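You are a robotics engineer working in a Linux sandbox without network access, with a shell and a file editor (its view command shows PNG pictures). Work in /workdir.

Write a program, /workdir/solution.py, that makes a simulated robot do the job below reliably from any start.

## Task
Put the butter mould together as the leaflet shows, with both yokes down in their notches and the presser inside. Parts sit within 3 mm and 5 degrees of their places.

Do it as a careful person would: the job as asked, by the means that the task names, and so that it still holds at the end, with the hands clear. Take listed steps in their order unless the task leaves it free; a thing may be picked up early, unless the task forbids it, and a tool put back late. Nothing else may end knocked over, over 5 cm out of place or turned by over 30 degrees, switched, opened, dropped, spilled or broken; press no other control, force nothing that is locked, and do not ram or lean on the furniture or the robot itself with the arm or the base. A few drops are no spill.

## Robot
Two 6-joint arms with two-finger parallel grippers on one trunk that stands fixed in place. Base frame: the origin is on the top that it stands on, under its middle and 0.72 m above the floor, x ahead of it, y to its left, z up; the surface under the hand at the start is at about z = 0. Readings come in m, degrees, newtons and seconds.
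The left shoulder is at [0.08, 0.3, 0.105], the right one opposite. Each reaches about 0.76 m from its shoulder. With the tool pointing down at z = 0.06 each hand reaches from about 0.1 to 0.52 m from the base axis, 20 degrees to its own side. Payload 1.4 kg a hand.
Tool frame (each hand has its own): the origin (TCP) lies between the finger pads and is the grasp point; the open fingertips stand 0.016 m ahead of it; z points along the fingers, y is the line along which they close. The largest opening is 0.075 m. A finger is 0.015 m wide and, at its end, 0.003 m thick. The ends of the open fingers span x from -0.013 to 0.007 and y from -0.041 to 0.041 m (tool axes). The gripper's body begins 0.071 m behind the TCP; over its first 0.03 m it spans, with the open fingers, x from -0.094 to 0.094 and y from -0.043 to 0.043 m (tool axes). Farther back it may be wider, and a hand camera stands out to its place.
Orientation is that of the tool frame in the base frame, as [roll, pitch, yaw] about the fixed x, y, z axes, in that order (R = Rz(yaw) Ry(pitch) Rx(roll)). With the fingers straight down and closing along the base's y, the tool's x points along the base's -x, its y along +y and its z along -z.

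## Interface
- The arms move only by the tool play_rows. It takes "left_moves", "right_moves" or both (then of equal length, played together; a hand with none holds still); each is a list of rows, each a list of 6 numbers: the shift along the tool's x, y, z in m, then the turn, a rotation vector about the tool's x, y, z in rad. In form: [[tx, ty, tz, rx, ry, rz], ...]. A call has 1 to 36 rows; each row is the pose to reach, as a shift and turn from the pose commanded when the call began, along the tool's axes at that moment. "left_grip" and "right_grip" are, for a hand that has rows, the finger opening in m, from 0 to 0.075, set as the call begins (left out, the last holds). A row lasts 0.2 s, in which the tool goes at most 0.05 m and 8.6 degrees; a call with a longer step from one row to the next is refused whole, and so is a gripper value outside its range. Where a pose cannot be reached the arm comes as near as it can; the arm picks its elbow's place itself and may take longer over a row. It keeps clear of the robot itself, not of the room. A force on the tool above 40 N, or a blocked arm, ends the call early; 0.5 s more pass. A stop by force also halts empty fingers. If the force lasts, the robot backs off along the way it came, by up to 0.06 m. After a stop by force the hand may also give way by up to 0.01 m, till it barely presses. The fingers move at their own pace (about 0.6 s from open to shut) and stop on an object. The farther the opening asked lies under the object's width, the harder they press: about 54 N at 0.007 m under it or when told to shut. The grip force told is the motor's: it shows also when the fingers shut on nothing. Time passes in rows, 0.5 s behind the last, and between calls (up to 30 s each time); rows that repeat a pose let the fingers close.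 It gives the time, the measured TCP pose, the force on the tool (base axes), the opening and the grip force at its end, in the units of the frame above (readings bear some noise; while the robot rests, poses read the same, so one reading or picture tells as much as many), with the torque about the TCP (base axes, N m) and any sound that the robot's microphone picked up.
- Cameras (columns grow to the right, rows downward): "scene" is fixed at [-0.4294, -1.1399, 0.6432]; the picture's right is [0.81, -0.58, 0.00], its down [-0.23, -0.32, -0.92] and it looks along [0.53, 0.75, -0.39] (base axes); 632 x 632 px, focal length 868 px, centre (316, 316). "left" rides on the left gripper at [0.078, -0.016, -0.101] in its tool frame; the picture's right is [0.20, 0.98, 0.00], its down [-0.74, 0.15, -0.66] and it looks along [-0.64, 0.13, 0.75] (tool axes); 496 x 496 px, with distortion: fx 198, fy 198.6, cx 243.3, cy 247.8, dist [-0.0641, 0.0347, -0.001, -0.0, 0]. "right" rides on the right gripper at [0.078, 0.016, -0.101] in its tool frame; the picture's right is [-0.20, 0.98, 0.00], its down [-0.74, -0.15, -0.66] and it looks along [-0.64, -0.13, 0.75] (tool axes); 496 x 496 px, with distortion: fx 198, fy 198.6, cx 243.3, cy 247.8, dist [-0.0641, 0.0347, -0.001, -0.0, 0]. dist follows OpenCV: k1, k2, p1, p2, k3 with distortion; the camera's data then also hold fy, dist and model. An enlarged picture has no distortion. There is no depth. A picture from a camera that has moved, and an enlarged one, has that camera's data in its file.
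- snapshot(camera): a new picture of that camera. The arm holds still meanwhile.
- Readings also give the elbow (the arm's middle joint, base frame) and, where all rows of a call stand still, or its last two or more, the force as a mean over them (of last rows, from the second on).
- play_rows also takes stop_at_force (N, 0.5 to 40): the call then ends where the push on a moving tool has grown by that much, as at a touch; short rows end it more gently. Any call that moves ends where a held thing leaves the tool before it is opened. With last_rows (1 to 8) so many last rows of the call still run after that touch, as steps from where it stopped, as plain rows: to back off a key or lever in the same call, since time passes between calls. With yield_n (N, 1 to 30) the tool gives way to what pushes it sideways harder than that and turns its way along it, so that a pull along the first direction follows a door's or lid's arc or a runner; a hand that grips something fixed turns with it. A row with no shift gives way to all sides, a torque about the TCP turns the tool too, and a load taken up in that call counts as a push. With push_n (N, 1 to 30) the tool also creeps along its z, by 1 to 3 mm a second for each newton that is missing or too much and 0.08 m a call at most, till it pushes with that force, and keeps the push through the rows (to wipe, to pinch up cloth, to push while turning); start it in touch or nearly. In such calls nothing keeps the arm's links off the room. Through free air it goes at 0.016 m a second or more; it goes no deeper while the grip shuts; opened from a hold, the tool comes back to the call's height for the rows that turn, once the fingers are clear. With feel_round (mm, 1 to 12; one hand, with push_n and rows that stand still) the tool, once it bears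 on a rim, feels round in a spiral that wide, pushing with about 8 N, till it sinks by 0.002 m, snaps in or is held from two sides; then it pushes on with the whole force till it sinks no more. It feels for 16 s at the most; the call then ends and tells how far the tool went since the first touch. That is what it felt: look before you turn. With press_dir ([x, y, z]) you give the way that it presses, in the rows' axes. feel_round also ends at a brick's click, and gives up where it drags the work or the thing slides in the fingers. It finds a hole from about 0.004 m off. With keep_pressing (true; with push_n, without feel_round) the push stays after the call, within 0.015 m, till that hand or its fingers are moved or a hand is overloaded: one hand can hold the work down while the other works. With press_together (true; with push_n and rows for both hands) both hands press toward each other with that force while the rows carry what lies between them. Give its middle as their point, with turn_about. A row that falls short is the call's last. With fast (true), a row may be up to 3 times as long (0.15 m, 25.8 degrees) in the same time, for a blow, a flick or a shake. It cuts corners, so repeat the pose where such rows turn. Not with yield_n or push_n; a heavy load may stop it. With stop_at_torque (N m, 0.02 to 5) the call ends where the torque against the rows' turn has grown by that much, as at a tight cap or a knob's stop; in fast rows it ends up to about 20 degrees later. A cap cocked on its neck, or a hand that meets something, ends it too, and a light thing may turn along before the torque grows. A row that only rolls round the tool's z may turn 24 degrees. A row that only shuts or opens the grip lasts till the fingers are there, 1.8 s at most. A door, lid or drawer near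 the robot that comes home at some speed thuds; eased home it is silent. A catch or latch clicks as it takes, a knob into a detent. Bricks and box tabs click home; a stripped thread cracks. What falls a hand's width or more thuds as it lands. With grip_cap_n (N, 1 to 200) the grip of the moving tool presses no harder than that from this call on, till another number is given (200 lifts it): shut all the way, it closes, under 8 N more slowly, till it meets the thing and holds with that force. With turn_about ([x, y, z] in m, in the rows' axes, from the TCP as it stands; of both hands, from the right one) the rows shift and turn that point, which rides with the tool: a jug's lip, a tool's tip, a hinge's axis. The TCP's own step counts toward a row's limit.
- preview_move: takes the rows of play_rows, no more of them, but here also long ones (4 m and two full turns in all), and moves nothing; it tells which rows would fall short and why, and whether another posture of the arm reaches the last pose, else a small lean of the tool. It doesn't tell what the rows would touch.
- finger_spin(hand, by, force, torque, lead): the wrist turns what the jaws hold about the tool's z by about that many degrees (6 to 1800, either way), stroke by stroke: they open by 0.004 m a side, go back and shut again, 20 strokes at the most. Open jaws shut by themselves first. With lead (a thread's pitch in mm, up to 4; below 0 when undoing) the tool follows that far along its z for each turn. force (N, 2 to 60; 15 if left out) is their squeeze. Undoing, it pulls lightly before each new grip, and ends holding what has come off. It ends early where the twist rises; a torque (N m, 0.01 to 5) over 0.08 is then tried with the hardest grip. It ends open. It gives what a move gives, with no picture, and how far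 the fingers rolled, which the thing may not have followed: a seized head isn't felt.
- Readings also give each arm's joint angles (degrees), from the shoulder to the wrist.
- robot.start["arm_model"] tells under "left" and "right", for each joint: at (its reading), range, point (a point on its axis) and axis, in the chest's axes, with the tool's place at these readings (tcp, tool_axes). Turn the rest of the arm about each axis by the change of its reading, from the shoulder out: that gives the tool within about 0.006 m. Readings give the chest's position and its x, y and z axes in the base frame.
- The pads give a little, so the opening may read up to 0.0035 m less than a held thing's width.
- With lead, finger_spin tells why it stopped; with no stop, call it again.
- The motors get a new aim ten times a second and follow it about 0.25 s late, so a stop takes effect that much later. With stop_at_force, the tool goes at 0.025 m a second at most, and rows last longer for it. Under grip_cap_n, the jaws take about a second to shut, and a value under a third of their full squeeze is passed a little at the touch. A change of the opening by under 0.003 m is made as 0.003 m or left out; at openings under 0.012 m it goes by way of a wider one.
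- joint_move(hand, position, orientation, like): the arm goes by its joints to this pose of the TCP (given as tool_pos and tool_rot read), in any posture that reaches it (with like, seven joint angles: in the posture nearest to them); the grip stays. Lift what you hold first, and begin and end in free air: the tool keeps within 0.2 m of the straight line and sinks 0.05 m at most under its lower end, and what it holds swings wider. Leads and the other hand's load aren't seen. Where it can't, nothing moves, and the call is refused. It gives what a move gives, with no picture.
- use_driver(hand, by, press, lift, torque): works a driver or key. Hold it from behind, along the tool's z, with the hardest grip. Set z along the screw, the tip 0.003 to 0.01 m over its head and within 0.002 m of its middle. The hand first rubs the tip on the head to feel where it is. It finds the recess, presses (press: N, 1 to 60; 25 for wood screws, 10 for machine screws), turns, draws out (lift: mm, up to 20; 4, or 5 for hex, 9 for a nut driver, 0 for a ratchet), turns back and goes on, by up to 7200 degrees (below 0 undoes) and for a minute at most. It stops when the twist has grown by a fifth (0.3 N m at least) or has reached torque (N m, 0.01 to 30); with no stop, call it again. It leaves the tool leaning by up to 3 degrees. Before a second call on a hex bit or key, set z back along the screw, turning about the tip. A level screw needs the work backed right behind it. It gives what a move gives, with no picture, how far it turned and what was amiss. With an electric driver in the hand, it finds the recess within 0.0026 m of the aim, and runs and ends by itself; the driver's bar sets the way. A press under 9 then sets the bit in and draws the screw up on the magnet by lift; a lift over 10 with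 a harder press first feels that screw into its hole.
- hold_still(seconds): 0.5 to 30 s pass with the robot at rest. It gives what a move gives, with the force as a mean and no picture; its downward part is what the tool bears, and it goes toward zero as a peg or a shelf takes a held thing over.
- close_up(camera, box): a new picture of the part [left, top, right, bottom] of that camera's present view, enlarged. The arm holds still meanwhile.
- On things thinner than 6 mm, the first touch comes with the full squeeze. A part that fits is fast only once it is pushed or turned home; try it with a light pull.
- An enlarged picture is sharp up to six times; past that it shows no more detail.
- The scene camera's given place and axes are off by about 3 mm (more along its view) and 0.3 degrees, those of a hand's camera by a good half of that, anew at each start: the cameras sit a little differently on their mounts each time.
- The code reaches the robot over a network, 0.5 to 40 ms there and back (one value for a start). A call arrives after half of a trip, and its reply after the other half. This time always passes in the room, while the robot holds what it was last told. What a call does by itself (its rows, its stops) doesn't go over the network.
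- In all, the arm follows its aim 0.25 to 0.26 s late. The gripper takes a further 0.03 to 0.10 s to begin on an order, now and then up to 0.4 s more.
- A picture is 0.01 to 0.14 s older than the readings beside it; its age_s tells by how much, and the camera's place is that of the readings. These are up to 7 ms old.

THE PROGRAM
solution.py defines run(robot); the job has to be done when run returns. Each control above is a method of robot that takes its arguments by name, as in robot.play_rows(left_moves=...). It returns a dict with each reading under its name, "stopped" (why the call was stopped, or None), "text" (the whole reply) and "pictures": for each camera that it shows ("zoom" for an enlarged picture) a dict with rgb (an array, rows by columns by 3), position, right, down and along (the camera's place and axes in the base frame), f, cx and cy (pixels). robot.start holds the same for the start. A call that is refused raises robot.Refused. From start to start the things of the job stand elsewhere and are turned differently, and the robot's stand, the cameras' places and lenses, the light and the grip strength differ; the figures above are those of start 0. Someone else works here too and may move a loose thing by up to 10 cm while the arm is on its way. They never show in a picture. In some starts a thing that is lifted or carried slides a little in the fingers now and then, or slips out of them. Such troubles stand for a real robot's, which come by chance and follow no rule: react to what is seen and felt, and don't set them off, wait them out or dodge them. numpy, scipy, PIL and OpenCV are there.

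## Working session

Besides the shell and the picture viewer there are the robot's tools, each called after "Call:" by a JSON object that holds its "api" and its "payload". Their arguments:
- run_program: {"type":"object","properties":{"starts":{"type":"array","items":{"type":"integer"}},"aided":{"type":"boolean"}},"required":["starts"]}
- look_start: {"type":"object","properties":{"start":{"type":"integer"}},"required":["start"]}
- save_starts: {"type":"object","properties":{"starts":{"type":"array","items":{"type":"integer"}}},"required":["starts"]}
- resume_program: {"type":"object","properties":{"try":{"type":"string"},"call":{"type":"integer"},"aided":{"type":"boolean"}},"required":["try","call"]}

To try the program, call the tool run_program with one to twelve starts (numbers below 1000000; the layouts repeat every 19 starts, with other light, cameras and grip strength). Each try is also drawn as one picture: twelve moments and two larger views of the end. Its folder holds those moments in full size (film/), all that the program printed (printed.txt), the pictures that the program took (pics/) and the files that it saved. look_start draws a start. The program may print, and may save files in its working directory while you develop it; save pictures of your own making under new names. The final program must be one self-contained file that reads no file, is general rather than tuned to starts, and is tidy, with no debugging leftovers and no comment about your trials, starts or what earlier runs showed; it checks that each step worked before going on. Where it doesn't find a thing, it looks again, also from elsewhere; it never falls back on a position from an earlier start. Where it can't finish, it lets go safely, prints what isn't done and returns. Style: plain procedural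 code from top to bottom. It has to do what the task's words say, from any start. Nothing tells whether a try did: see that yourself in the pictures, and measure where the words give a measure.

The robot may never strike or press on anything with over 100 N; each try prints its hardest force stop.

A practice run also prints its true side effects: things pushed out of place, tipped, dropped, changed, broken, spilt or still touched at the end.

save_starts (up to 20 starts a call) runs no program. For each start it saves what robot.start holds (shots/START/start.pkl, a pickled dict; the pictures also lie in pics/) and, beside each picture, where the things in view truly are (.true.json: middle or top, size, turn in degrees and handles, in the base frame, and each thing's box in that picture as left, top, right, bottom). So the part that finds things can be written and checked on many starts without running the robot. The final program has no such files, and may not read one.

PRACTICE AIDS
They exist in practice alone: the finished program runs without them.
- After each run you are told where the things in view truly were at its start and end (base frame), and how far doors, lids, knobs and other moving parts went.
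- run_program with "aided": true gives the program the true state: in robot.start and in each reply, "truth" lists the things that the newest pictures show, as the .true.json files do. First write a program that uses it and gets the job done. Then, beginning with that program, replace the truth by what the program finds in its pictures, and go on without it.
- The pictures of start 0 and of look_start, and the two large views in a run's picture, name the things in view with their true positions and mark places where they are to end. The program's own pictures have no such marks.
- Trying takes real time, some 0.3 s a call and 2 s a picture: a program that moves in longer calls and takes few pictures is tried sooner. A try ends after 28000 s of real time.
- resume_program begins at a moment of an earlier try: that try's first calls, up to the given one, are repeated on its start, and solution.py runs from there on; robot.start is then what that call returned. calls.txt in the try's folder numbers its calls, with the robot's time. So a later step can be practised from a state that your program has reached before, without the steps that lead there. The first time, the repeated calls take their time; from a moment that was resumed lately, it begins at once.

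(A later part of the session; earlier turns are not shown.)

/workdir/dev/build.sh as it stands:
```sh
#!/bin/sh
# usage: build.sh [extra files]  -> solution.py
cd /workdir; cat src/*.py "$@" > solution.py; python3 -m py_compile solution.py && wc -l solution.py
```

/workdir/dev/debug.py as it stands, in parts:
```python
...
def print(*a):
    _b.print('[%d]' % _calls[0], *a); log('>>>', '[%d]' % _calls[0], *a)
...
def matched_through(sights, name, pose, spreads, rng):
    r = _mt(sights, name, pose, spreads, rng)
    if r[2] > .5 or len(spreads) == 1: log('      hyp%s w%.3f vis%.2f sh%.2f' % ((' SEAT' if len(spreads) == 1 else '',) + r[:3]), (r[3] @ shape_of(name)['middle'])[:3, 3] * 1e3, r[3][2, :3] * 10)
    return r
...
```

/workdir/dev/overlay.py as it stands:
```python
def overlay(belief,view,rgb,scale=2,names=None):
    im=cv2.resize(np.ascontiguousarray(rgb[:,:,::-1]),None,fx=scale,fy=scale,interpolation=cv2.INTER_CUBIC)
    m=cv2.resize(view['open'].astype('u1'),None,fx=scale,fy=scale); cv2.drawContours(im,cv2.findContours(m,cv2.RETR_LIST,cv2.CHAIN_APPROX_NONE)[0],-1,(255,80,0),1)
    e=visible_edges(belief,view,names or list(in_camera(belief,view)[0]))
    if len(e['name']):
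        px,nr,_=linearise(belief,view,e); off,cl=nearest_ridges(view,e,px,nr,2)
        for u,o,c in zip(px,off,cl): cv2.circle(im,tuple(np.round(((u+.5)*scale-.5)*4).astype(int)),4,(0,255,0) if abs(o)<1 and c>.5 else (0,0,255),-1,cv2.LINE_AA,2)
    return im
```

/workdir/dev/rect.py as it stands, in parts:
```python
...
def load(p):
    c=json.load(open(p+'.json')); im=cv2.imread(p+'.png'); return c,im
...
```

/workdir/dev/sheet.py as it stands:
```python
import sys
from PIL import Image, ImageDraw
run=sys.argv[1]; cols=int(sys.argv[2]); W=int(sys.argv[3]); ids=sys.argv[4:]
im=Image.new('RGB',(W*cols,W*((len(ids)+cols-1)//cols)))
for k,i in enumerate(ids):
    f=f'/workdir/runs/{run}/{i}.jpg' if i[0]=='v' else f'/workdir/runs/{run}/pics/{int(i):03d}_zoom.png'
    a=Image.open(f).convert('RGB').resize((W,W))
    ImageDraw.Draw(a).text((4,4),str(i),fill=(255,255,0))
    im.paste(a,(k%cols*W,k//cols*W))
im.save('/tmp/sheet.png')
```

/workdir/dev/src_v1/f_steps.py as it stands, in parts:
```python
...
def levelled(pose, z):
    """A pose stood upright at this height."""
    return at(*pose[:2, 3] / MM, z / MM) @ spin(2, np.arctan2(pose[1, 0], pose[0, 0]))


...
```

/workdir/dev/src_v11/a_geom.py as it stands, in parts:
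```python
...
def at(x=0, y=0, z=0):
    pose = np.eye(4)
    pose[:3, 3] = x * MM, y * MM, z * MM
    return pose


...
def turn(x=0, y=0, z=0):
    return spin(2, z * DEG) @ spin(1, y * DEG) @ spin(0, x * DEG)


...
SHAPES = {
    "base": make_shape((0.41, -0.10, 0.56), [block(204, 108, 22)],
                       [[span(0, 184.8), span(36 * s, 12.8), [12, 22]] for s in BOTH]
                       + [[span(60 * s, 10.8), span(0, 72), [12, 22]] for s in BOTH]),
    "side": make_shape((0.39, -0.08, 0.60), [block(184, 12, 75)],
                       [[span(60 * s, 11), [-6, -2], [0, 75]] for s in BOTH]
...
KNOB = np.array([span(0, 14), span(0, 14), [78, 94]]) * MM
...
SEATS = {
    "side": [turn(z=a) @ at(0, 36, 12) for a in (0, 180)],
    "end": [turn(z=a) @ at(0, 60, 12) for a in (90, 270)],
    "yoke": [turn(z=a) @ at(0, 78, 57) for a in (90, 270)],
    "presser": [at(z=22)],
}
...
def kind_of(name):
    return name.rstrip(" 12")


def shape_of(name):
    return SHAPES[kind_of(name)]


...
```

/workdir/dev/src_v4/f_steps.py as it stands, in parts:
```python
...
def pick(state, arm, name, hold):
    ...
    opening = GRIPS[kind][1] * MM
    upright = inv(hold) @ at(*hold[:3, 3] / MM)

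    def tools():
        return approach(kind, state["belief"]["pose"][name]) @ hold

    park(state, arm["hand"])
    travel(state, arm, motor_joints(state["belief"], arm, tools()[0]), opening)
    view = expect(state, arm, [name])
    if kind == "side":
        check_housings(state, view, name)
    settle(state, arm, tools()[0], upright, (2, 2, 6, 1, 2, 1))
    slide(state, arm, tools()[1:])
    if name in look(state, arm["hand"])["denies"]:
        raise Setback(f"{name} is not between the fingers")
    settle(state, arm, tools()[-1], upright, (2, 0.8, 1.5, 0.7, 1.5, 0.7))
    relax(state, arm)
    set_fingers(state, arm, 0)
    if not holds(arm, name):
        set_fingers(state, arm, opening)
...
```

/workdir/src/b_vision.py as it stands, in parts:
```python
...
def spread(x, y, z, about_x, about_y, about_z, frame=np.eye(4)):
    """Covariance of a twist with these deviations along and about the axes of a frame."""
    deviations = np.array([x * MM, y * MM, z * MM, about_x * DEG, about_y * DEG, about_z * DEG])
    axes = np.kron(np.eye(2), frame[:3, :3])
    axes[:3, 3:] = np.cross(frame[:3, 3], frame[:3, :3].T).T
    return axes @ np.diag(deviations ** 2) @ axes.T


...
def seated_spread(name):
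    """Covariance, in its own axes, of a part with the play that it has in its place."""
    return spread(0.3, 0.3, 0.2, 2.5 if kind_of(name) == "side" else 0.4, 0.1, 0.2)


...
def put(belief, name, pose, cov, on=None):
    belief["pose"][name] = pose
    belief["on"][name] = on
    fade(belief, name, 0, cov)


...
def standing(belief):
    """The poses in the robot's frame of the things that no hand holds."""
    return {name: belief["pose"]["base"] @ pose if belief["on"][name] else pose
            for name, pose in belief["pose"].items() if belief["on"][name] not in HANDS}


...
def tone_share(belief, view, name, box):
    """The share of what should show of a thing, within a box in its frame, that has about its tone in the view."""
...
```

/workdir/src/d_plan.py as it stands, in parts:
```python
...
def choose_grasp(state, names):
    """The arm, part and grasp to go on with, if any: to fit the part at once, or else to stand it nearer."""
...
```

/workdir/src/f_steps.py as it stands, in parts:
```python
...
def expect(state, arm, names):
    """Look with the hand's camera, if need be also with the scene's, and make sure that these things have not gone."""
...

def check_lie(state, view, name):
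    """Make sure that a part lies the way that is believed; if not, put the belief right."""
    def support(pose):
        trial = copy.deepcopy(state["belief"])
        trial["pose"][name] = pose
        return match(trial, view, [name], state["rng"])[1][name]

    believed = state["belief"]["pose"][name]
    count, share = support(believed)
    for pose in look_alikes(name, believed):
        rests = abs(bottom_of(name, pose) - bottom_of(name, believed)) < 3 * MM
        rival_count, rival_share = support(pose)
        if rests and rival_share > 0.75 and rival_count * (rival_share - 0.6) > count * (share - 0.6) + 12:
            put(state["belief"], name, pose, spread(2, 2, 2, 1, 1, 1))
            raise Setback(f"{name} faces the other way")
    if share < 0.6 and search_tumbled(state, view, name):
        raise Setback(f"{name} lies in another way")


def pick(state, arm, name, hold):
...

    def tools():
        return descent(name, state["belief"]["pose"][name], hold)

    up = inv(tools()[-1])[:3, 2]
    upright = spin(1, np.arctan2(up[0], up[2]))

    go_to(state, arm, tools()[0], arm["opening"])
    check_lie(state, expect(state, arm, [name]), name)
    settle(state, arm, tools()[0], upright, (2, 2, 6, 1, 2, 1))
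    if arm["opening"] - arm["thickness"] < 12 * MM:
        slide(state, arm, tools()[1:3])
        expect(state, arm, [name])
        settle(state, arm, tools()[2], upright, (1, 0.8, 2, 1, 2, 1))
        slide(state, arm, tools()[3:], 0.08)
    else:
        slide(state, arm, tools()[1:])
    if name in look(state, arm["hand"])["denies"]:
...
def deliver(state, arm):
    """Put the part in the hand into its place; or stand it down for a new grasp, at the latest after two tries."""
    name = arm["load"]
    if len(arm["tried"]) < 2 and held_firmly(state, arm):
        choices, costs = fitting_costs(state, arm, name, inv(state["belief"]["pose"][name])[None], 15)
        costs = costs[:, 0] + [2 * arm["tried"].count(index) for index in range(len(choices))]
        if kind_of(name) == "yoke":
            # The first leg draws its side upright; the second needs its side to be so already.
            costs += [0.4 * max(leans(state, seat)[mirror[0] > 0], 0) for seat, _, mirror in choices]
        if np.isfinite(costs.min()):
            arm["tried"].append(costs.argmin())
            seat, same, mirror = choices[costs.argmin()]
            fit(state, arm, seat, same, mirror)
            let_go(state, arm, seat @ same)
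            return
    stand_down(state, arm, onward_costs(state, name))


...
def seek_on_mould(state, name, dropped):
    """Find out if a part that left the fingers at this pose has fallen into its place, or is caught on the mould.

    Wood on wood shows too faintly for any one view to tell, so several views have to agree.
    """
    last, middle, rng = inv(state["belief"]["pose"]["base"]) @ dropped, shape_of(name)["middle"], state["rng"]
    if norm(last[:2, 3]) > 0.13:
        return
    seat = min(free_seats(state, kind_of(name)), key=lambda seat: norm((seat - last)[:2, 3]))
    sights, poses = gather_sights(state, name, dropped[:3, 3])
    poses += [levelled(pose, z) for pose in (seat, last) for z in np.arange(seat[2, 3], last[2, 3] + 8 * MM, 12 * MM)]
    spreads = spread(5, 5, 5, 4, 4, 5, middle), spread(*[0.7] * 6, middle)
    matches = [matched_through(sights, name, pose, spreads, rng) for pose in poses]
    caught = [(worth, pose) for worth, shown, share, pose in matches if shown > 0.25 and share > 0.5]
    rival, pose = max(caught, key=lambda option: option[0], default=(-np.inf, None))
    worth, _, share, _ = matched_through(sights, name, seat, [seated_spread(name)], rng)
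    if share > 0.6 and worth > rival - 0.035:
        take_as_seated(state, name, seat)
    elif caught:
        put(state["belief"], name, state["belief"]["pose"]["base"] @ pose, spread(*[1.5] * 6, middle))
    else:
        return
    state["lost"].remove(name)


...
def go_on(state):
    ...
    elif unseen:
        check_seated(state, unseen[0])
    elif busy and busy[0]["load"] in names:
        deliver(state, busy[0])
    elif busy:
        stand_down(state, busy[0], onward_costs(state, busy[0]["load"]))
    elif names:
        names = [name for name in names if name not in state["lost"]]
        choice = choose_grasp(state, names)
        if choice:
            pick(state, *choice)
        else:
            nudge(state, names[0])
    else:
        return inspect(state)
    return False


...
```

```bash
cd /workdir; cat dev/ed.py; python - <<'EOF'
import re
p='/workdir/src/f_steps.py'; s=open(p).read()
def rep(a,b):
    global s
    assert s.count(a)==1,(s.count(a),a); s=s.replace(a,b)
rep('''def check_lie(state, view, name):
''','''def on_mould(state, name):
    """Whether the middle of a loose part is over the base."""
    middle = inv(state["belief"]["pose"]["base"]) @ state["belief"]["pose"][name] @ shape_of(name)["middle"]
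    return (np.abs(middle[:2, 3]) < SHAPES["base"]["bounds"][:2, 1]).all()


def check_lie(state, view, name):
''')
rep('''    check_lie(state, expect(state, arm, [name]), name)
''','''    view = expect(state, arm, [name])
    if not on_mould(state, name):
        check_lie(state, view, name)
''')
rep('''    spreads = spread(5, 5, 5, 4, 4, 5, middle), spread(*[0.7] * 6, middle)
    matches = [matched_through(sights, name, pose, spreads, rng) for pose in poses]
    caught = [(worth, pose) for worth, shown, share, pose in matches if shown > 0.25 and share > 0.5]
''','''    if kind_of(name) == "yoke":
        poses += [levelled(last, seat[2, 3]) @ at(z=30) @ turn(x=tilt) @ at(z=-22) for tilt in (-60, -25, 25, 60)]
    # In its place the presser shows little of itself, and at the top the mould's rim passes for its plate.
    seat_share, caught_share = (0.4, 0.65) if name == "presser" else (0.65, 0.5)
    spreads = spread(5, 5, 5, 7, 4, 5, middle), spread(*[0.7] * 6, middle)
    matches = [matched_through(sights, name, pose, spreads, rng) for pose in poses]
    caught = [(worth, pose) for worth, shown, share, pose in matches if shown > 0.25 and share > caught_share]
''')
rep('''    if share > 0.6 and worth > rival - 0.035:''','''    if share > seat_share and worth > rival - 0.035:''')
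rep('''        choice = choose_grasp(state, names)
''','''        names = [name for name in names if on_mould(state, name)] or names
        choice = choose_grasp(state, names)
''')
open(p,'w').write(s)
EOF
cat > dev/t_fd6.py <<'EOF'
exec(open('/workdir/dev/fd_lib.py').read())
from multiprocessing import Pool
def job(f):
    global gather_sights
    run,name,row,last,S,tc,tilt=pickle.load(open(f,'rb')); S=S[:4]; kind=kind_of(name); m=shape_of(name)['middle']; t=time.time()
    gather_sights=lambda *a:(S,[])
    b=copy.deepcopy(S[-1][0]); st={'belief':b,'rng':np.random.default_rng(0),'lost':{name},'seat':{}}
    seek_on_mould(st,name,b['pose']['base']@last)
    seat=min(SEATS[kind],key=lambda s:norm((s-last)[:2,3])); d=(inv(seat)@np.r_[tc,1]-m[:,3])[:3]*1e3
    if name not in b['pose']: r='NONE'
    else:
        p=inv(b['pose']['base'])@standing(b)[name]; r='%s e%.0f t%.0f'%('seated' if b['on'][name] else 'caught',norm((p@m)[:3,3]-tc)*1e3,np.degrees(np.arccos(p[2,2].clip(-1,1))))
    return '%s %-7s row%d off %s/%d %.0fs -> %s'%(run[-4:],name,row,d.round(),tilt,time.time()-t,r)
if __name__=='__main__':
    with Pool(2) as p:
        for o in p.imap(job,sorted(glob.glob('/tmp/fd_*%s*.pkl'%(sys.argv[1:] or [''])[0]),key=lambda f:f.split('_')[-1][:3])): print(o,flush=True)
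EOF
time python dev/t_fd6.py
```

```text
import glob
def sub(a,b):
    fs=[f for f in glob.glob('/workdir/src/*.py') if a in open(f).read()]
    assert len(fs)==1,(len(fs),a[:80]); s=open(fs[0]).read(); assert s.count(a)==1,(s.count(a),a[:80]); open(fs[0],'w').write(s.replace(a,b))
def redef(name,new):
    import re
    fs=[f for f in glob.glob('/workdir/src/*.py') if ('\ndef %s('%name) in open(f).read()]; assert len(fs)==1,name
    s=open(fs[0]).read(); i=s.index('\ndef %s('%name)+1; m=re.search(r'\n\n\n(?=\S)',s[i:]); j=i+m.start()+1 if m else len(s)
    if not new.strip(): j+=2
    open(fs[0],'w').write(s[:i]+(new.strip('\n')+'\n' if new.strip() else '')+s[j:])
6019 end 1   row8 off [ -1. -26.  10.]/0 18s -> caught e3 t2
6013 end 2   row11 off [  0. -14.  10.]/8 15s -> caught e1 t8
6011 end 2   row16 off [ -2. -13.  10.]/0 24s -> NONE
6009 end 2   row0 off [ -2. -20.  10.]/0 26s -> caught e3 t2
6006 end 2   row13 off [  0. -19.  10.]/0 15s -> caught e2 t2
6022 end 2   row35 off [ 2. -1. 34.]/5 15s -> caught e2 t7
6007 end 1   row3 off [  5. -18.  10.]/0 22s -> caught e1 t1
6021 end 2   row28 off [-0.  1. 15.]/7 17s -> caught e3 t6
6016 end 1   row33 off [-0. -0.  0.]/0 14s -> seated e1 t0
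6020 end 2   row0 off [  1. -13.  10.]/9 36s -> caught e2 t11
6017 end 1   row6 off [ -2. -22.  10.]/0 20s -> caught e1 t1
6003 end 2   row23 off [ 0.  0. 15.]/6 16s -> caught e6 t4
6012 end 1   row3 off [  2. -19.  10.]/0 18s -> caught e2 t2
6015 end 2   row23 off [ 1. -1. 15.]/6 16s -> caught e3 t6
6024 end 1   row28 off [-5.  0. 15.]/6 15s -> caught e1 t6
6023 end 1   row5 off [ -0. -23.  10.]/0 28s -> caught e2 t2
6004 presser row6 off [1. 0. 4.]/0 34s -> seated e5 t0
6015 presser row4 off [ 1. -1.  4.]/0 20s -> seated e4 t0
6023 presser row5 off [ 1. -0.  4.]/0 21s -> seated e4 t0
6017 presser row16 off [-0. -0.  4.]/0 18s -> seated e4 t0
6018 presser row18 off [-1. -1.  4.]/0 29s -> seated e4 t0
6009 presser row7 off [1. 1. 3.]/0 30s -> seated e4 t0
6014 presser row0 off [-8.  1. 26.]/43 27s -> NONE
6007 presser row17 off [-0. -0. 53.]/1 19s -> seated e53 t0
6011 presser row0 off [-0. -0.  4.]/0 22s -> seated e4 t0
6019 presser row6 off [0. 1. 4.]/0 14s -> seated e4 t0
6024 presser row11 off [ 1. -0.  4.]/0 17s -> seated e4 t0
6022 presser row5 off [-2. -0.  4.]/0 16s -> seated e4 t0
6006 presser row3 off [-1. -1.  4.]/0 18s -> seated e4 t0
6002 side 1  row11 off [ 0. -0.  0.]/0 9s -> seated e1 t0
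6005 side 2  row21 off [ 0. -0.  0.]/0 8s -> seated e0 t0
6018 side 2  row22 off [ 1. -0.  0.]/0 12s -> seated e1 t0
6014 side 1  row29 off [-0.  1.  0.]/0 7s -> seated e1 t0
6010 side 2  row29 off [-1.  0.  0.]/0 9s -> seated e1 t0
6015 side 1  row27 off [0. 0. 1.]/0 18s -> seated e1 t0
6021 side 2  row5 off [-3.  0.  5.]/3 22s -> caught e1 t3
6001 side 1  row27 off [ 1. -1.  0.]/0 13s -> seated e1 t0
6008 side 2  row12 off [-2.  1.  5.]/3 8s -> caught e1 t3
6019 side 2  row0 off [-1.  0.  4.]/3 10s -> caught e1 t3
6006 side 2  row0 off [-2.  0.  5.]/3 12s -> caught e1 t3
6016 side 1  row26 off [1. 1. 0.]/0 7s -> seated e1 t0
6017 side 1  row19 off [-2. -0.  5.]/3 7s -> caught e1 t3
6022 side 2  row16 off [-8.  0.  5.]/3 8s -> caught e0 t3
6024 side 1  row16 off [-2.  0.  5.]/3 9s -> caught e1 t3
6007 side 1  row1 off [-4.  1.  5.]/3 13s -> caught e1 t3
6004 yoke 2  row18 off [-0. -7.  5.]/44 8s -> caught e2 t45
6014 yoke 1  row13 off [-1.  8.  5.]/44 35s -> caught e2 t43
6019 yoke 2  row31 off [ 1.  0. -0.]/0 33s -> seated e1 t0
6005 yoke 2  row30 off [-0. -0.  0.]/0 19s -> seated e0 t0
6024 yoke 1  row42 off [-0.  1.  0.]/0 6s -> caught e2 t2
6016 yoke 1  row14 off [-1.  7.  6.]/46 41s -> caught e1 t45
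6017 yoke 1  row44 off [-1. -0.  0.]/0 21s -> seated e1 t0
6006 yoke 1  row41 off [-2. -0. -0.]/0 15s -> seated e2 t0
6022 yoke 1  row22 off [-1.  8.  6.]/47 11s -> caught e1 t45
6009 yoke 2  row0 off [-13.   2.  12.]/60 21s -> caught e2 t60
6018 yoke 2  row31 off [ 1. -3.  4.]/21 14s -> caught e1 t19
6021 yoke 1  row25 off [-1. -5. -5.]/43 10s -> NONE
6011 yoke 2  row35 off [-0. -0.  0.]/0 9s -> seated e1 t0
6023 yoke 2  row37 off [-0. -1. -0.]/0 11s -> seated e1 t0
6020 yoke 1  row24 off [ 0. -3.  3.]/26 10s -> caught e1 t25
real	8m40.803s
user	17m5.769s
sys	0m2.395s
```

```bash
cd /workdir; grep -n -A22 "^DROP presser" runs/055_start6007/log.txt | cut -c1-200
```

```text
331:DROP presser row 17 of 19 at [ 275.3 -189.8   73. ] call 514
332-  base moved [ 0.1 -0.1] 0.0 q [32. -7. 95. 84. 20. 71.]
333->>> [518] Setback: presser has left the fingers
334-   sought presser near [ 274.1 -190.7   73.1] 1.2s
335-      truth butter presser [ 280. -185.  121.] tilt 1 yaw 38.0
336-  look 175 c520 right base:117/0.30 yoke1:23/0.48 end1:46/0.37 LOST ['presser']  ERR end1-tilt180/0
337-   sought presser near [ 274.1 -190.7   73.1] 1.8s
338-  look 176 c522 scene base:258/0.71 end2:65/0.51 LOST ['presser']  ERR end1-tilt180/0
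339-   sought presser near [ 274.1 -190.7   73.1] 1.6s
340-      truth butter presser [ 280. -185.  121.] tilt 1 yaw 38.0
341-  look 177 c524 right base:168/0.67 end1:46/0.52 LOST ['presser']  ERR end1-tilt180/0
342-   sought presser near [ 274.1 -190.7   73.1] 1.8s
343-  look 178 c526 right base:167/0.65 end1:16/0.44 LOST ['presser']  ERR end1-tilt180/0
344-   sought presser near [ 274.1 -190.7   73.1] 1.6s
345-  look 179 c529 left base:148/0.64 LOST ['presser']  ERR end1-tilt180/0
346-   sought presser near [ 274.1 -190.7   73.1] 1.7s
347-  look 180 c531 left base:103/0.72 LOST ['presser']  ERR end1-tilt180/0
348-   sought presser near [ 274.1 -190.7   73.1] 1.0s
349-  look 181 c533 left  LOST ['presser']  ERR end1-tilt180/0
350-   sought presser near [ 274.1 -190.7   73.1] 1.1s
351-  look 182 c536 right base:272/0.43 end1:46/0.48 LOST ['presser']  ERR end1-tilt180/0
352-   sought presser near [ 274.1 -190.7   73.1] 1.1s
353-  look 183 c538 right base:161/0.87 end1:46/0.46 LOST ['presser']  ERR end1-tilt180/0
```

```bash
cd /workdir; cat > dev/t_fd7.py <<'EOF'
exec(open('/workdir/dev/fd_lib.py').read())
from multiprocessing import Pool
def job(f):
    run,name,row,last,S,tc,tilt=pickle.load(open(f,'rb')); S=S[:4]; kind=kind_of(name); shape=shape_of(name); rng=np.random.default_rng(0); t=time.time()
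    seat=min(SEATS[kind],key=lambda s:norm((s-last)[:2,3])); m=shape['middle']
    hs=np.arange(seat[2,3],last[2,3]+.008,.012); res=[]
    for p in [levelled(p,z) for p in (seat,last) for z in hs]:
        r=matched_through(S,name,p,[spread(5,5,5,7,4,5,m),spread(.7,.7,.7,.7,.7,.7,m)],rng)
        ks=[]
        for b,v in S:
            tr=copy.deepcopy(b); put(tr,name,r[3],np.eye(6)*1e-8,'base'); ks.append(tone_share(tr,v,name,KNOB))
        res.append((*r[:3],(r[3]@m)[2,3]*1e3,np.degrees(np.arccos(r[3][2,2])),np.round(ks,1)))
    res.sort(key=lambda r:-r[0])
    r=matched_through(S,name,seat,[seated_spread(name)],rng)
    ks=[]
    for b,v in S:
        tr=copy.deepcopy(b); put(tr,name,seat,np.eye(6)*1e-8,'base'); ks.append(tone_share(tr,v,name,KNOB))
    f=lambda r:'w%.3f vis%.2f sh%.2f z%.0f t%.0f %s'%r
    return '%s row%d true z%.0f/%d | seat w%.3f vis%.2f sh%.2f %s\n     %s'%(run[-4:],row,tc[2]*1e3,tilt,*r[:3],np.round(ks,1),'\n     '.join(map(f,res[:3])))
if __name__=='__main__':
    with Pool(2) as p:
        for o in p.imap(job,sorted(glob.glob('/tmp/fd_*presser*.pkl'))): print(o,flush=True)
EOF
time python dev/t_fd7.py; python dev/sheet.py 055_start6007 4 380 v175 v176 v177 v178
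```

```text
6004 row6 true z72/0 | seat w0.003 vis0.17 sh0.66 [1. 1. 1. 1.]
     w0.022 vis0.09 sh0.91 z74 t2 [1. 1. 1. 1.]
     w0.021 vis0.07 sh0.92 z71 t1 [1. 1. 1. 1.]
     w0.019 vis0.11 sh0.82 z66 t0 [1. 1. 1. 1.]
6006 row3 true z72/0 | seat w0.012 vis0.19 sh0.70 [1. 1. 1. 1.]
     w0.032 vis0.16 sh0.84 z64 t2 [1. 1. 1. 1.]
     w0.021 vis0.18 sh0.75 z68 t1 [1. 1. 1. 1.]
     w0.005 vis0.02 sh0.79 z68 t1 [1. 1. 1. 1.]
6007 row17 true z121/1 | seat w0.003 vis0.18 sh0.66 [1. 1. 1. 1.]
     w0.012 vis0.18 sh0.71 z66 t0 [1. 1. 1. 1.]
     w0.010 vis0.18 sh0.71 z66 t0 [1. 1. 1. 1.]
     w0.008 vis0.18 sh0.70 z67 t2 [1. 1. 1. 1.]
6009 row7 true z71/0 | seat w0.026 vis0.08 sh0.96 [1.  1.  1.  0.1]
     w0.028 vis0.10 sh0.93 z71 t1 [1. 1. 1. 0.]
     w0.026 vis0.08 sh0.96 z68 t0 [1.  1.  1.  0.1]
     w0.026 vis0.08 sh0.96 z68 t0 [1.  1.  1.  0.1]
6011 row0 true z72/0 | seat w0.007 vis0.15 sh0.70 [1. 1. 1. 1.]
     w0.011 vis0.14 sh0.73 z66 t1 [1. 1. 1. 1.]
     w-0.003 vis0.14 sh0.63 z70 t2 [1. 1. 1. 1.]
     w-0.011 vis0.06 sh0.48 z88 t6 [0.9 0.9 1.  0. ]
6014 row0 true z94/43 | seat w-0.066 vis0.13 sh0.15 [1. 0. 1. 1.]
     w0.010 vis0.10 sh0.74 z66 t7 [1. 0. 1. 1.]
     w0.000 vis0.00 sh0.00 z68 t0 [1. 0. 1. 1.]
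     w-0.003 vis0.03 sh0.57 z80 t3 [1.  0.  0.9 1. ]
6015 row4 true z72/0 | seat w0.014 vis0.16 sh0.74 [0.9 1.  1.  0.9]
     w0.021 vis0.15 sh0.79 z66 t1 [1. 1. 1. 1.]
     w0.017 vis0.14 sh0.78 z66 t1 [0.9 1.  1.  0.9]
     w0.002 vis0.07 sh0.68 z73 t4 [0.1 1.  1.  0.2]
6017 row16 true z72/0 | seat w0.006 vis0.10 sh0.70 [1. 0. 1. 1.]
     w0.024 vis0.07 sh0.97 z70 t2 [1. 0. 1. 1.]
     w0.018 vis0.07 sh0.90 z69 t1 [1. 0. 1. 1.]
     w0.010 vis0.10 sh0.74 z68 t1 [1. 0. 1. 1.]
6018 row18 true z72/0 | seat w-0.013 vis0.15 sh0.56 [1. 1. 1. 1.]
     w0.032 vis0.11 sh0.91 z68 t2 [1. 1. 1. 1.]
     w0.032 vis0.11 sh0.91 z68 t2 [1. 1. 1. 1.]
     w0.024 vis0.14 sh0.82 z66 t2 [1. 1. 1. 1.]
6019 row6 true z72/0 | seat w0.022 vis0.10 sh0.86 [1. 1. 1. 1.]
     w0.023 vis0.11 sh0.86 z67 t0 [1. 1. 1. 1.]
     w0.019 vis0.11 sh0.83 z67 t2 [1. 1. 1. 1.]
     w0.013 vis0.07 sh0.83 z68 t1 [1. 1. 1. 1.]
6022 row5 true z72/0 | seat w-0.008 vis0.14 sh0.60 [1. 1. 1. 1.]
     w0.031 vis0.10 sh0.98 z69 t1 [1. 1. 1. 1.]
     w0.012 vis0.09 sh0.79 z67 t2 [1.  0.9 1.  1. ]
     w0.011 vis0.14 sh0.73 z64 t1 [1. 1. 1. 1.]
6023 row5 true z72/0 | seat w-0.004 vis0.13 sh0.62 [1. 1. 1. 1.]
     w0.012 vis0.09 sh0.78 z73 t3 [1. 1. 1. 1.]
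     w0.008 vis0.10 sh0.72 z66 t1 [1. 1. 1. 1.]
     w0.006 vis0.11 sh0.70 z66 t0 [1. 1. 1. 1.]
6024 row11 true z72/0 | seat w0.009 vis0.15 sh0.71 [1. 1. 1. 1.]
     w0.026 vis0.12 sh0.87 z73 t3 [1. 1. 1. 1.]
     w0.008 vis0.14 sh0.71 z67 t1 [1. 1. 1. 1.]
     w0.005 vis0.14 sh0.69 z68 t2 [1. 1. 1. 1.]
real	2m16.716s
user	4m26.850s
sys	0m0.718s
```

View /tmp/sheet.png

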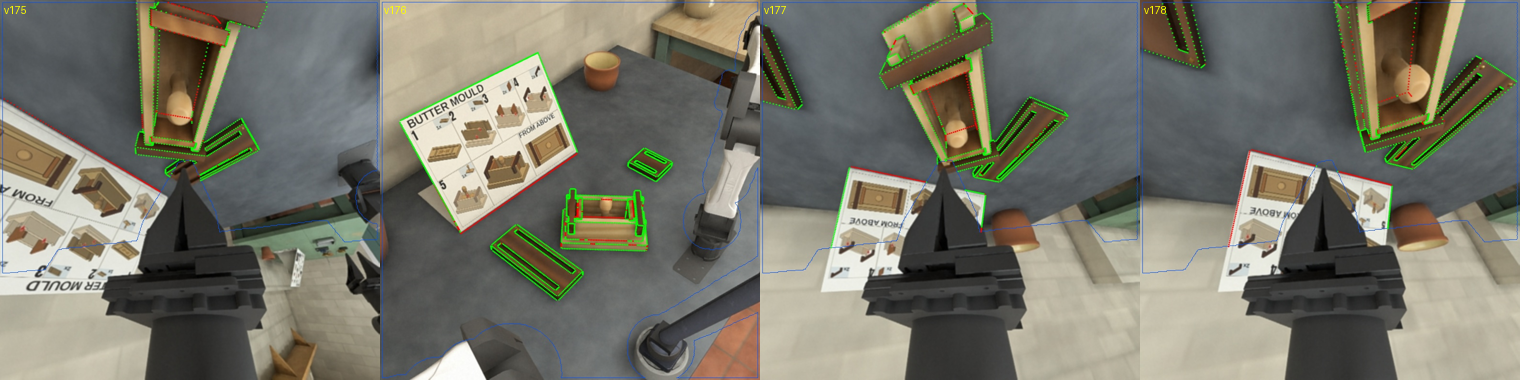

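```bash
cd /workdir; grep "truth butter presser" runs/055_start6007/log.txt | sort | uniq -c; ls runs/055_start6007 | grep -v "pkl\|jpg"; python - <<'EOF'
import pickle
for n in range(173,182):
    t=pickle.load(open('/workdir/runs/055_start6007/u%03d.pkl'%n,'rb'))[3]
    print(n,[(x['name'],x['centre'],x['tilt']) for x in t if 'press' in x['name']])
EOF
```

```text
      7       truth butter presser [ 280. -185.  121.] tilt 1 yaw 38.0
calls.txt
film
film.png
log.txt
pics
printed.txt
solution.py
173 [('butter presser', [0.283, -0.184, 0.155], 10)]
174 [('butter presser', [0.283, -0.184, 0.155], 10)]
175 [('butter presser', [0.28, -0.185, 0.121], 1)]
176 [('butter presser', [0.28, -0.185, 0.121], 1)]
177 [('butter presser', [0.28, -0.185, 0.121], 1)]
178 [('butter presser', [0.28, -0.185, 0.121], 1)]
179 [('butter presser', [0.28, -0.185, 0.121], 1)]
180 [('butter presser', [0.28, -0.185, 0.121], 1)]
181 [('butter presser', [0.28, -0.185, 0.121], 1)]
```

```bash
cd /workdir; ls runs/055_start6007/film; python - <<'EOF'
import pickle
t=pickle.load(open('/workdir/runs/055_start6007/u177.pkl','rb'))[3]
for x in t: print(x)
EOF
python dev/sheet.py 055_start6007 3 520 174 176 178
```

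```text
00_0s.png
01_49s.png
02_100s.png
03_151s.png
04_217s.png
05_313s.png
06_498s.png
07_694s.png
08_865s.png
09_1018s.png
10_1261s.png
11_1447s.png
{'name': 'carved mould base', 'centre': [0.28, -0.185, 0.011], 'size': [0.204, 0.108, 0.022], 'yaw': -142.0, 'tilt': 0, 'foot_top_z': [0.0, 0.022]}
{'name': 'mould side', 'centre': [0.303, -0.212, 0.05], 'size': [0.184, 0.012, 0.075], 'yaw': -142.0, 'tilt': 0, 'foot_top_z': [0.012, 0.087]}
{'name': 'mould end', 'centre': [0.233, -0.222, 0.05], 'size': [0.01, 0.067, 0.075], 'yaw': 38.0, 'tilt': 180, 'foot_top_z': [0.012, 0.087]}
{'name': 'mould yoke', 'centre': [0.341, -0.136, 0.076], 'size': [0.014, 0.109, 0.038], 'yaw': -141.0, 'tilt': 0, 'foot_top_z': [0.057, 0.095]}
{'name': 'mould side', 'centre': [0.258, -0.156, 0.05], 'size': [0.184, 0.012, 0.075], 'yaw': 38.0, 'tilt': 0, 'foot_top_z': [0.012, 0.087]}
{'name': 'mould end', 'centre': [0.327, -0.147, 0.05], 'size': [0.01, 0.067, 0.075], 'yaw': -142.0, 'tilt': 0, 'foot_top_z': [0.012, 0.087]}
{'name': 'mould yoke', 'centre': [0.219, -0.233, 0.076], 'size': [0.014, 0.109, 0.038], 'yaw': 39.0, 'tilt': 0, 'foot_top_z': [0.057, 0.095]}
{'name': 'butter presser', 'centre': [0.28, -0.185, 0.121], 'size': [0.108, 0.058, 0.1], 'yaw': 38.0, 'tilt': 1, 'foot_top_z': [0.071, 0.172]}
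{'name': 'leaflet', 'centre': [0.631, -0.169, 0.133], 'size': [0.42, 0.193, 0.265], 'yaw': -93.0, 'tilt': 0, 'foot_top_z': [0.0, 0.265]}Traceback (most recent call last):
  File "/workdir/dev/sheet.py", line 7, in <module>
    a=Image.open(f).convert('RGB').resize((W,W))
      ~~~~~~~~~~^^^
    fp = builtins.open(filename, "rb")
FileNotFoundError: [Errno 2] No such file or directory: '/workdir/runs/055_start6007/pics/176_zoom.png'
```

View /tmp/sheet.png

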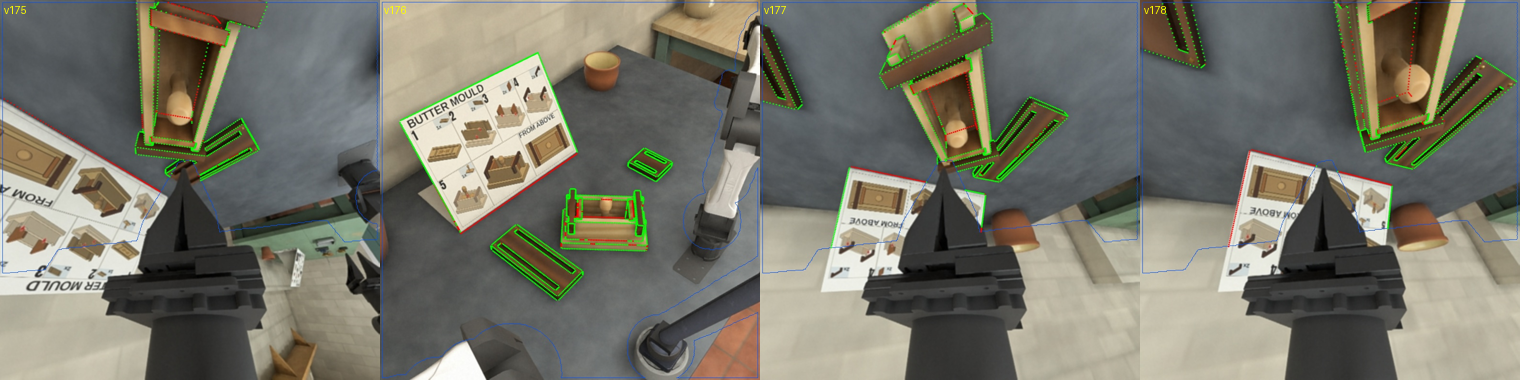

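View /workdir/runs/055_start6007/film.png

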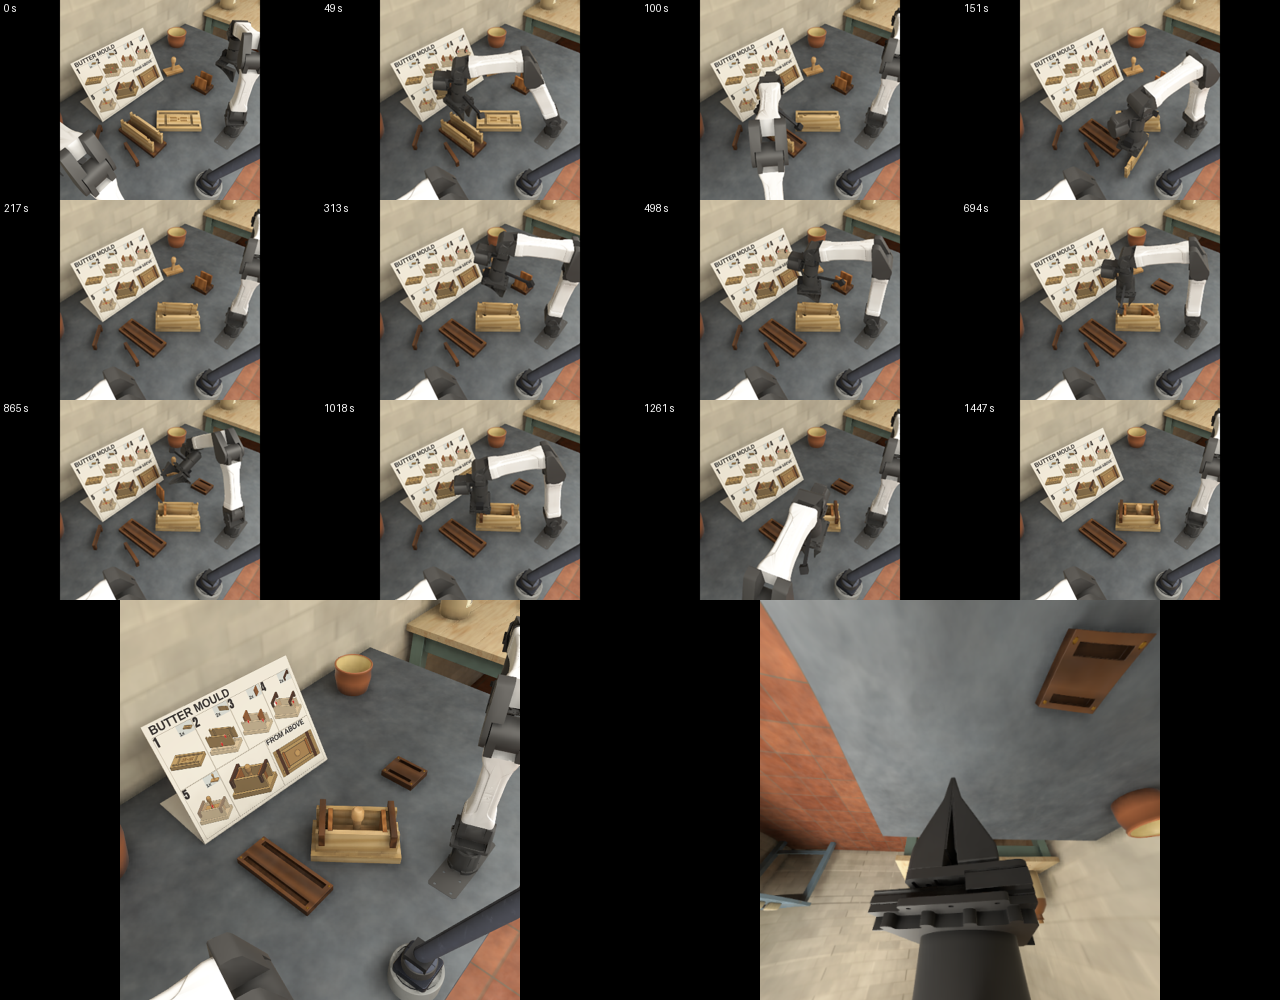

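```bash
cd /workdir; python - <<'EOF'
import glob,re,collections
tot=collections.Counter(); 
for d in sorted(glob.glob('runs/04[0-9]_*/log.txt')+glob.glob('runs/05[0-6]_*/log.txt')):
    L=open(d).read().split('\n'); ph=0; s=[];e=[]; n=0
    for l in L:
        if l.startswith('TAKE end'): ph=max(ph,1)
        if l.startswith('TAKE yoke'): ph=2
        if l.startswith('  look') and ph:
            n+=1
            for k,c,sh in re.findall(r'(side\d|end\d):(\d+)/([\d.]+)',l):
                if int(c)>=40 and float(sh)<.5:
                    if k[0]=='s': s.append(l.split()[1]+':'+sh)
                    elif ph==2: e.append(l.split()[1])
    if n: print(d[5:-8],n,'side',len(s),s[:8],'end',len(e))
EOF
```

```text
040_start2001 124 side 6 ['38:0.45', '45:0.38', '46:0.24', '47:0.23', '48:0.31', '49:0.27'] end 1
040_start2002 128 side 0 [] end 1
040_start2006 113 side 1 ['55:0.49'] end 0
040_start2007 112 side 4 ['36:0.47', '62:0.46', '66:0.46', '117:0.49'] end 17
041_start2001 181 side 9 ['45:0.34', '46:0.41', '47:0.41', '49:0.28', '56:0.31', '57:0.13', '58:0.18', '62:0.26'] end 23
041_start2002 172 side 1 ['123:0.44'] end 7
041_start2004 164 side 1 ['131:0.39'] end 7
041_start2006 238 side 19 ['55:0.44', '62:0.49', '163:0.48', '171:0.39', '177:0.39', '179:0.39', '186:0.48', '198:0.49'] end 29
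041_start2007 188 side 1 ['143:0.47'] end 13
041_start2011 184 side 2 ['97:0.40', '128:0.45'] end 1
045_start3013 298 side 6 ['76:0.34', '104:0.46', '132:0.31', '168:0.47', '193:0.48', '244:0.49'] end 3
045_start3014 93 side 0 [] end 0
045_start3015 86 side 1 ['69:0.42'] end 0
045_start3016 65 side 3 ['60:0.37', '77:0.43', '88:0.39'] end 2
051_start2001 84 side 9 ['45:0.38', '46:0.35', '47:0.48', '56:0.33', '57:0.13', '58:0.38', '62:0.24', '63:0.17'] end 2
051_start2002 77 side 0 [] end 1
051_start2011 78 side 2 ['89:0.45', '105:0.47'] end 0
051_start3005 84 side 2 ['67:0.45', '76:0.42'] end 3
051_start3013 87 side 0 [] end 1
051_start3014 90 side 1 ['110:0.49'] end 1
051_start3015 83 side 2 ['91:0.40', '114:0.47'] end 0
051_start3016 101 side 3 ['50:0.48', '76:0.47', '120:0.47'] end 1
052_start1004 64 side 0 [] end 2
052_start2005 53 side 0 [] end 2
052_start2006 59 side 5 ['87:0.39', '93:0.43', '94:0.48', '96:0.44', '96:0.49'] end 5
052_start2009 57 side 0 [] end 0
052_start3013 61 side 0 [] end 3
052_start3015 62 side 0 [] end 0
052_start3016 57 side 3 ['57:0.40', '73:0.47', '75:0.40'] end 2
052_start4001 61 side 5 ['39:0.37', '47:0.44', '52:0.37', '54:0.44', '56:0.41'] end 4
052_start4002 59 side 3 ['104:0.44', '105:0.47', '107:0.39'] end 14
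052_start4003 59 side 0 [] end 0
052_start4004 57 side 2 ['75:0.41', '80:0.34'] end 0
052_start4005 96 side 7 ['56:0.27', '57:0.12', '74:0.08', '78:0.15', '79:0.11', '80:0.16', '119:0.42'] end 4
055_start6003 53 side 10 ['47:0.25', '47:0.07', '48:0.39', '49:0.16', '49:0.31', '50:0.17', '50:0.21', '51:0.31'] end 0
055_start6004 108 side 1 ['87:0.45'] end 3
055_start6005 93 side 19 ['95:0.20', '95:0.45', '97:0.22', '97:0.19', '100:0.38', '100:0.42', '102:0.11', '105:0.10'] end 8
055_start6006 127 side 1 ['170:0.42'] end 3
055_start6007 139 side 12 ['107:0.24', '108:0.32', '109:0.25', '110:0.39', '112:0.24', '120:0.28', '142:0.21', '143:0.21'] end 14
055_start6009 136 side 2 ['91:0.47', '159:0.47'] end 17
055_start6011 165 side 31 ['46:0.09', '47:0.33', '48:0.15', '49:0.17', '50:0.15', '51:0.19', '52:0.05', '53:0.12'] end 22
055_start6012 61 side 3 ['44:0.46', '64:0.49', '86:0.46'] end 0
056_start6013 78 side 2 ['66:0.43', '68:0.13'] end 0
056_start6014 108 side 4 ['36:0.44', '72:0.35', '105:0.49', '130:0.44'] end 7
056_start6015 158 side 15 ['40:0.18', '40:0.25', '41:0.25', '41:0.33', '42:0.17', '42:0.27', '43:0.35', '43:0.21'] end 3
056_start6016 102 side 16 ['86:0.40', '87:0.39', '90:0.33', '91:0.33', '92:0.49', '101:0.49', '105:0.36', '107:0.46'] end 17
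056_start6017 97 side 4 ['66:0.43', '79:0.49', '116:0.07', '126:0.44'] end 0
056_start6018 111 side 3 ['57:0.37', '85:0.39', '97:0.44'] end 5
056_start6019 67 side 1 ['75:0.44'] end 5
056_start6020 76 side 16 ['52:0.48', '57:0.30', '58:0.33', '59:0.33', '101:0.14', '101:0.08', '102:0.10', '102:0.04'] end 5
056_start6021 225 side 93 ['50:0.18', '50:0.16', '51:0.31', '51:0.37', '52:0.25', '52:0.22', '53:0.19', '53:0.18'] end 1
056_start6022 180 side 15 ['44:0.14', '44:0.16', '45:0.20', '45:0.11', '46:0.20', '46:0.14', '47:0.13', '47:0.25'] end 9
056_start6023 67 side 9 ['36:0.41', '38:0.43', '40:0.46', '42:0.44', '44:0.48', '55:0.41', '86:0.48', '88:0.40'] end 3
056_start6024 88 side 19 ['52:0.10', '52:0.19', '53:0.29', '53:0.33', '54:0.24', '54:0.20', '55:0.24', '55:0.30'] end 6
```

```bash
cd /workdir; dev/build.sh; python dev/unused.py; awk 'length>120' solution.py | wc -l; dev/build.sh dev/debug.py
```

```text
2242 solution.py
unused top: ['run'] dups []
long 0 120
0
2391 solution.py
```

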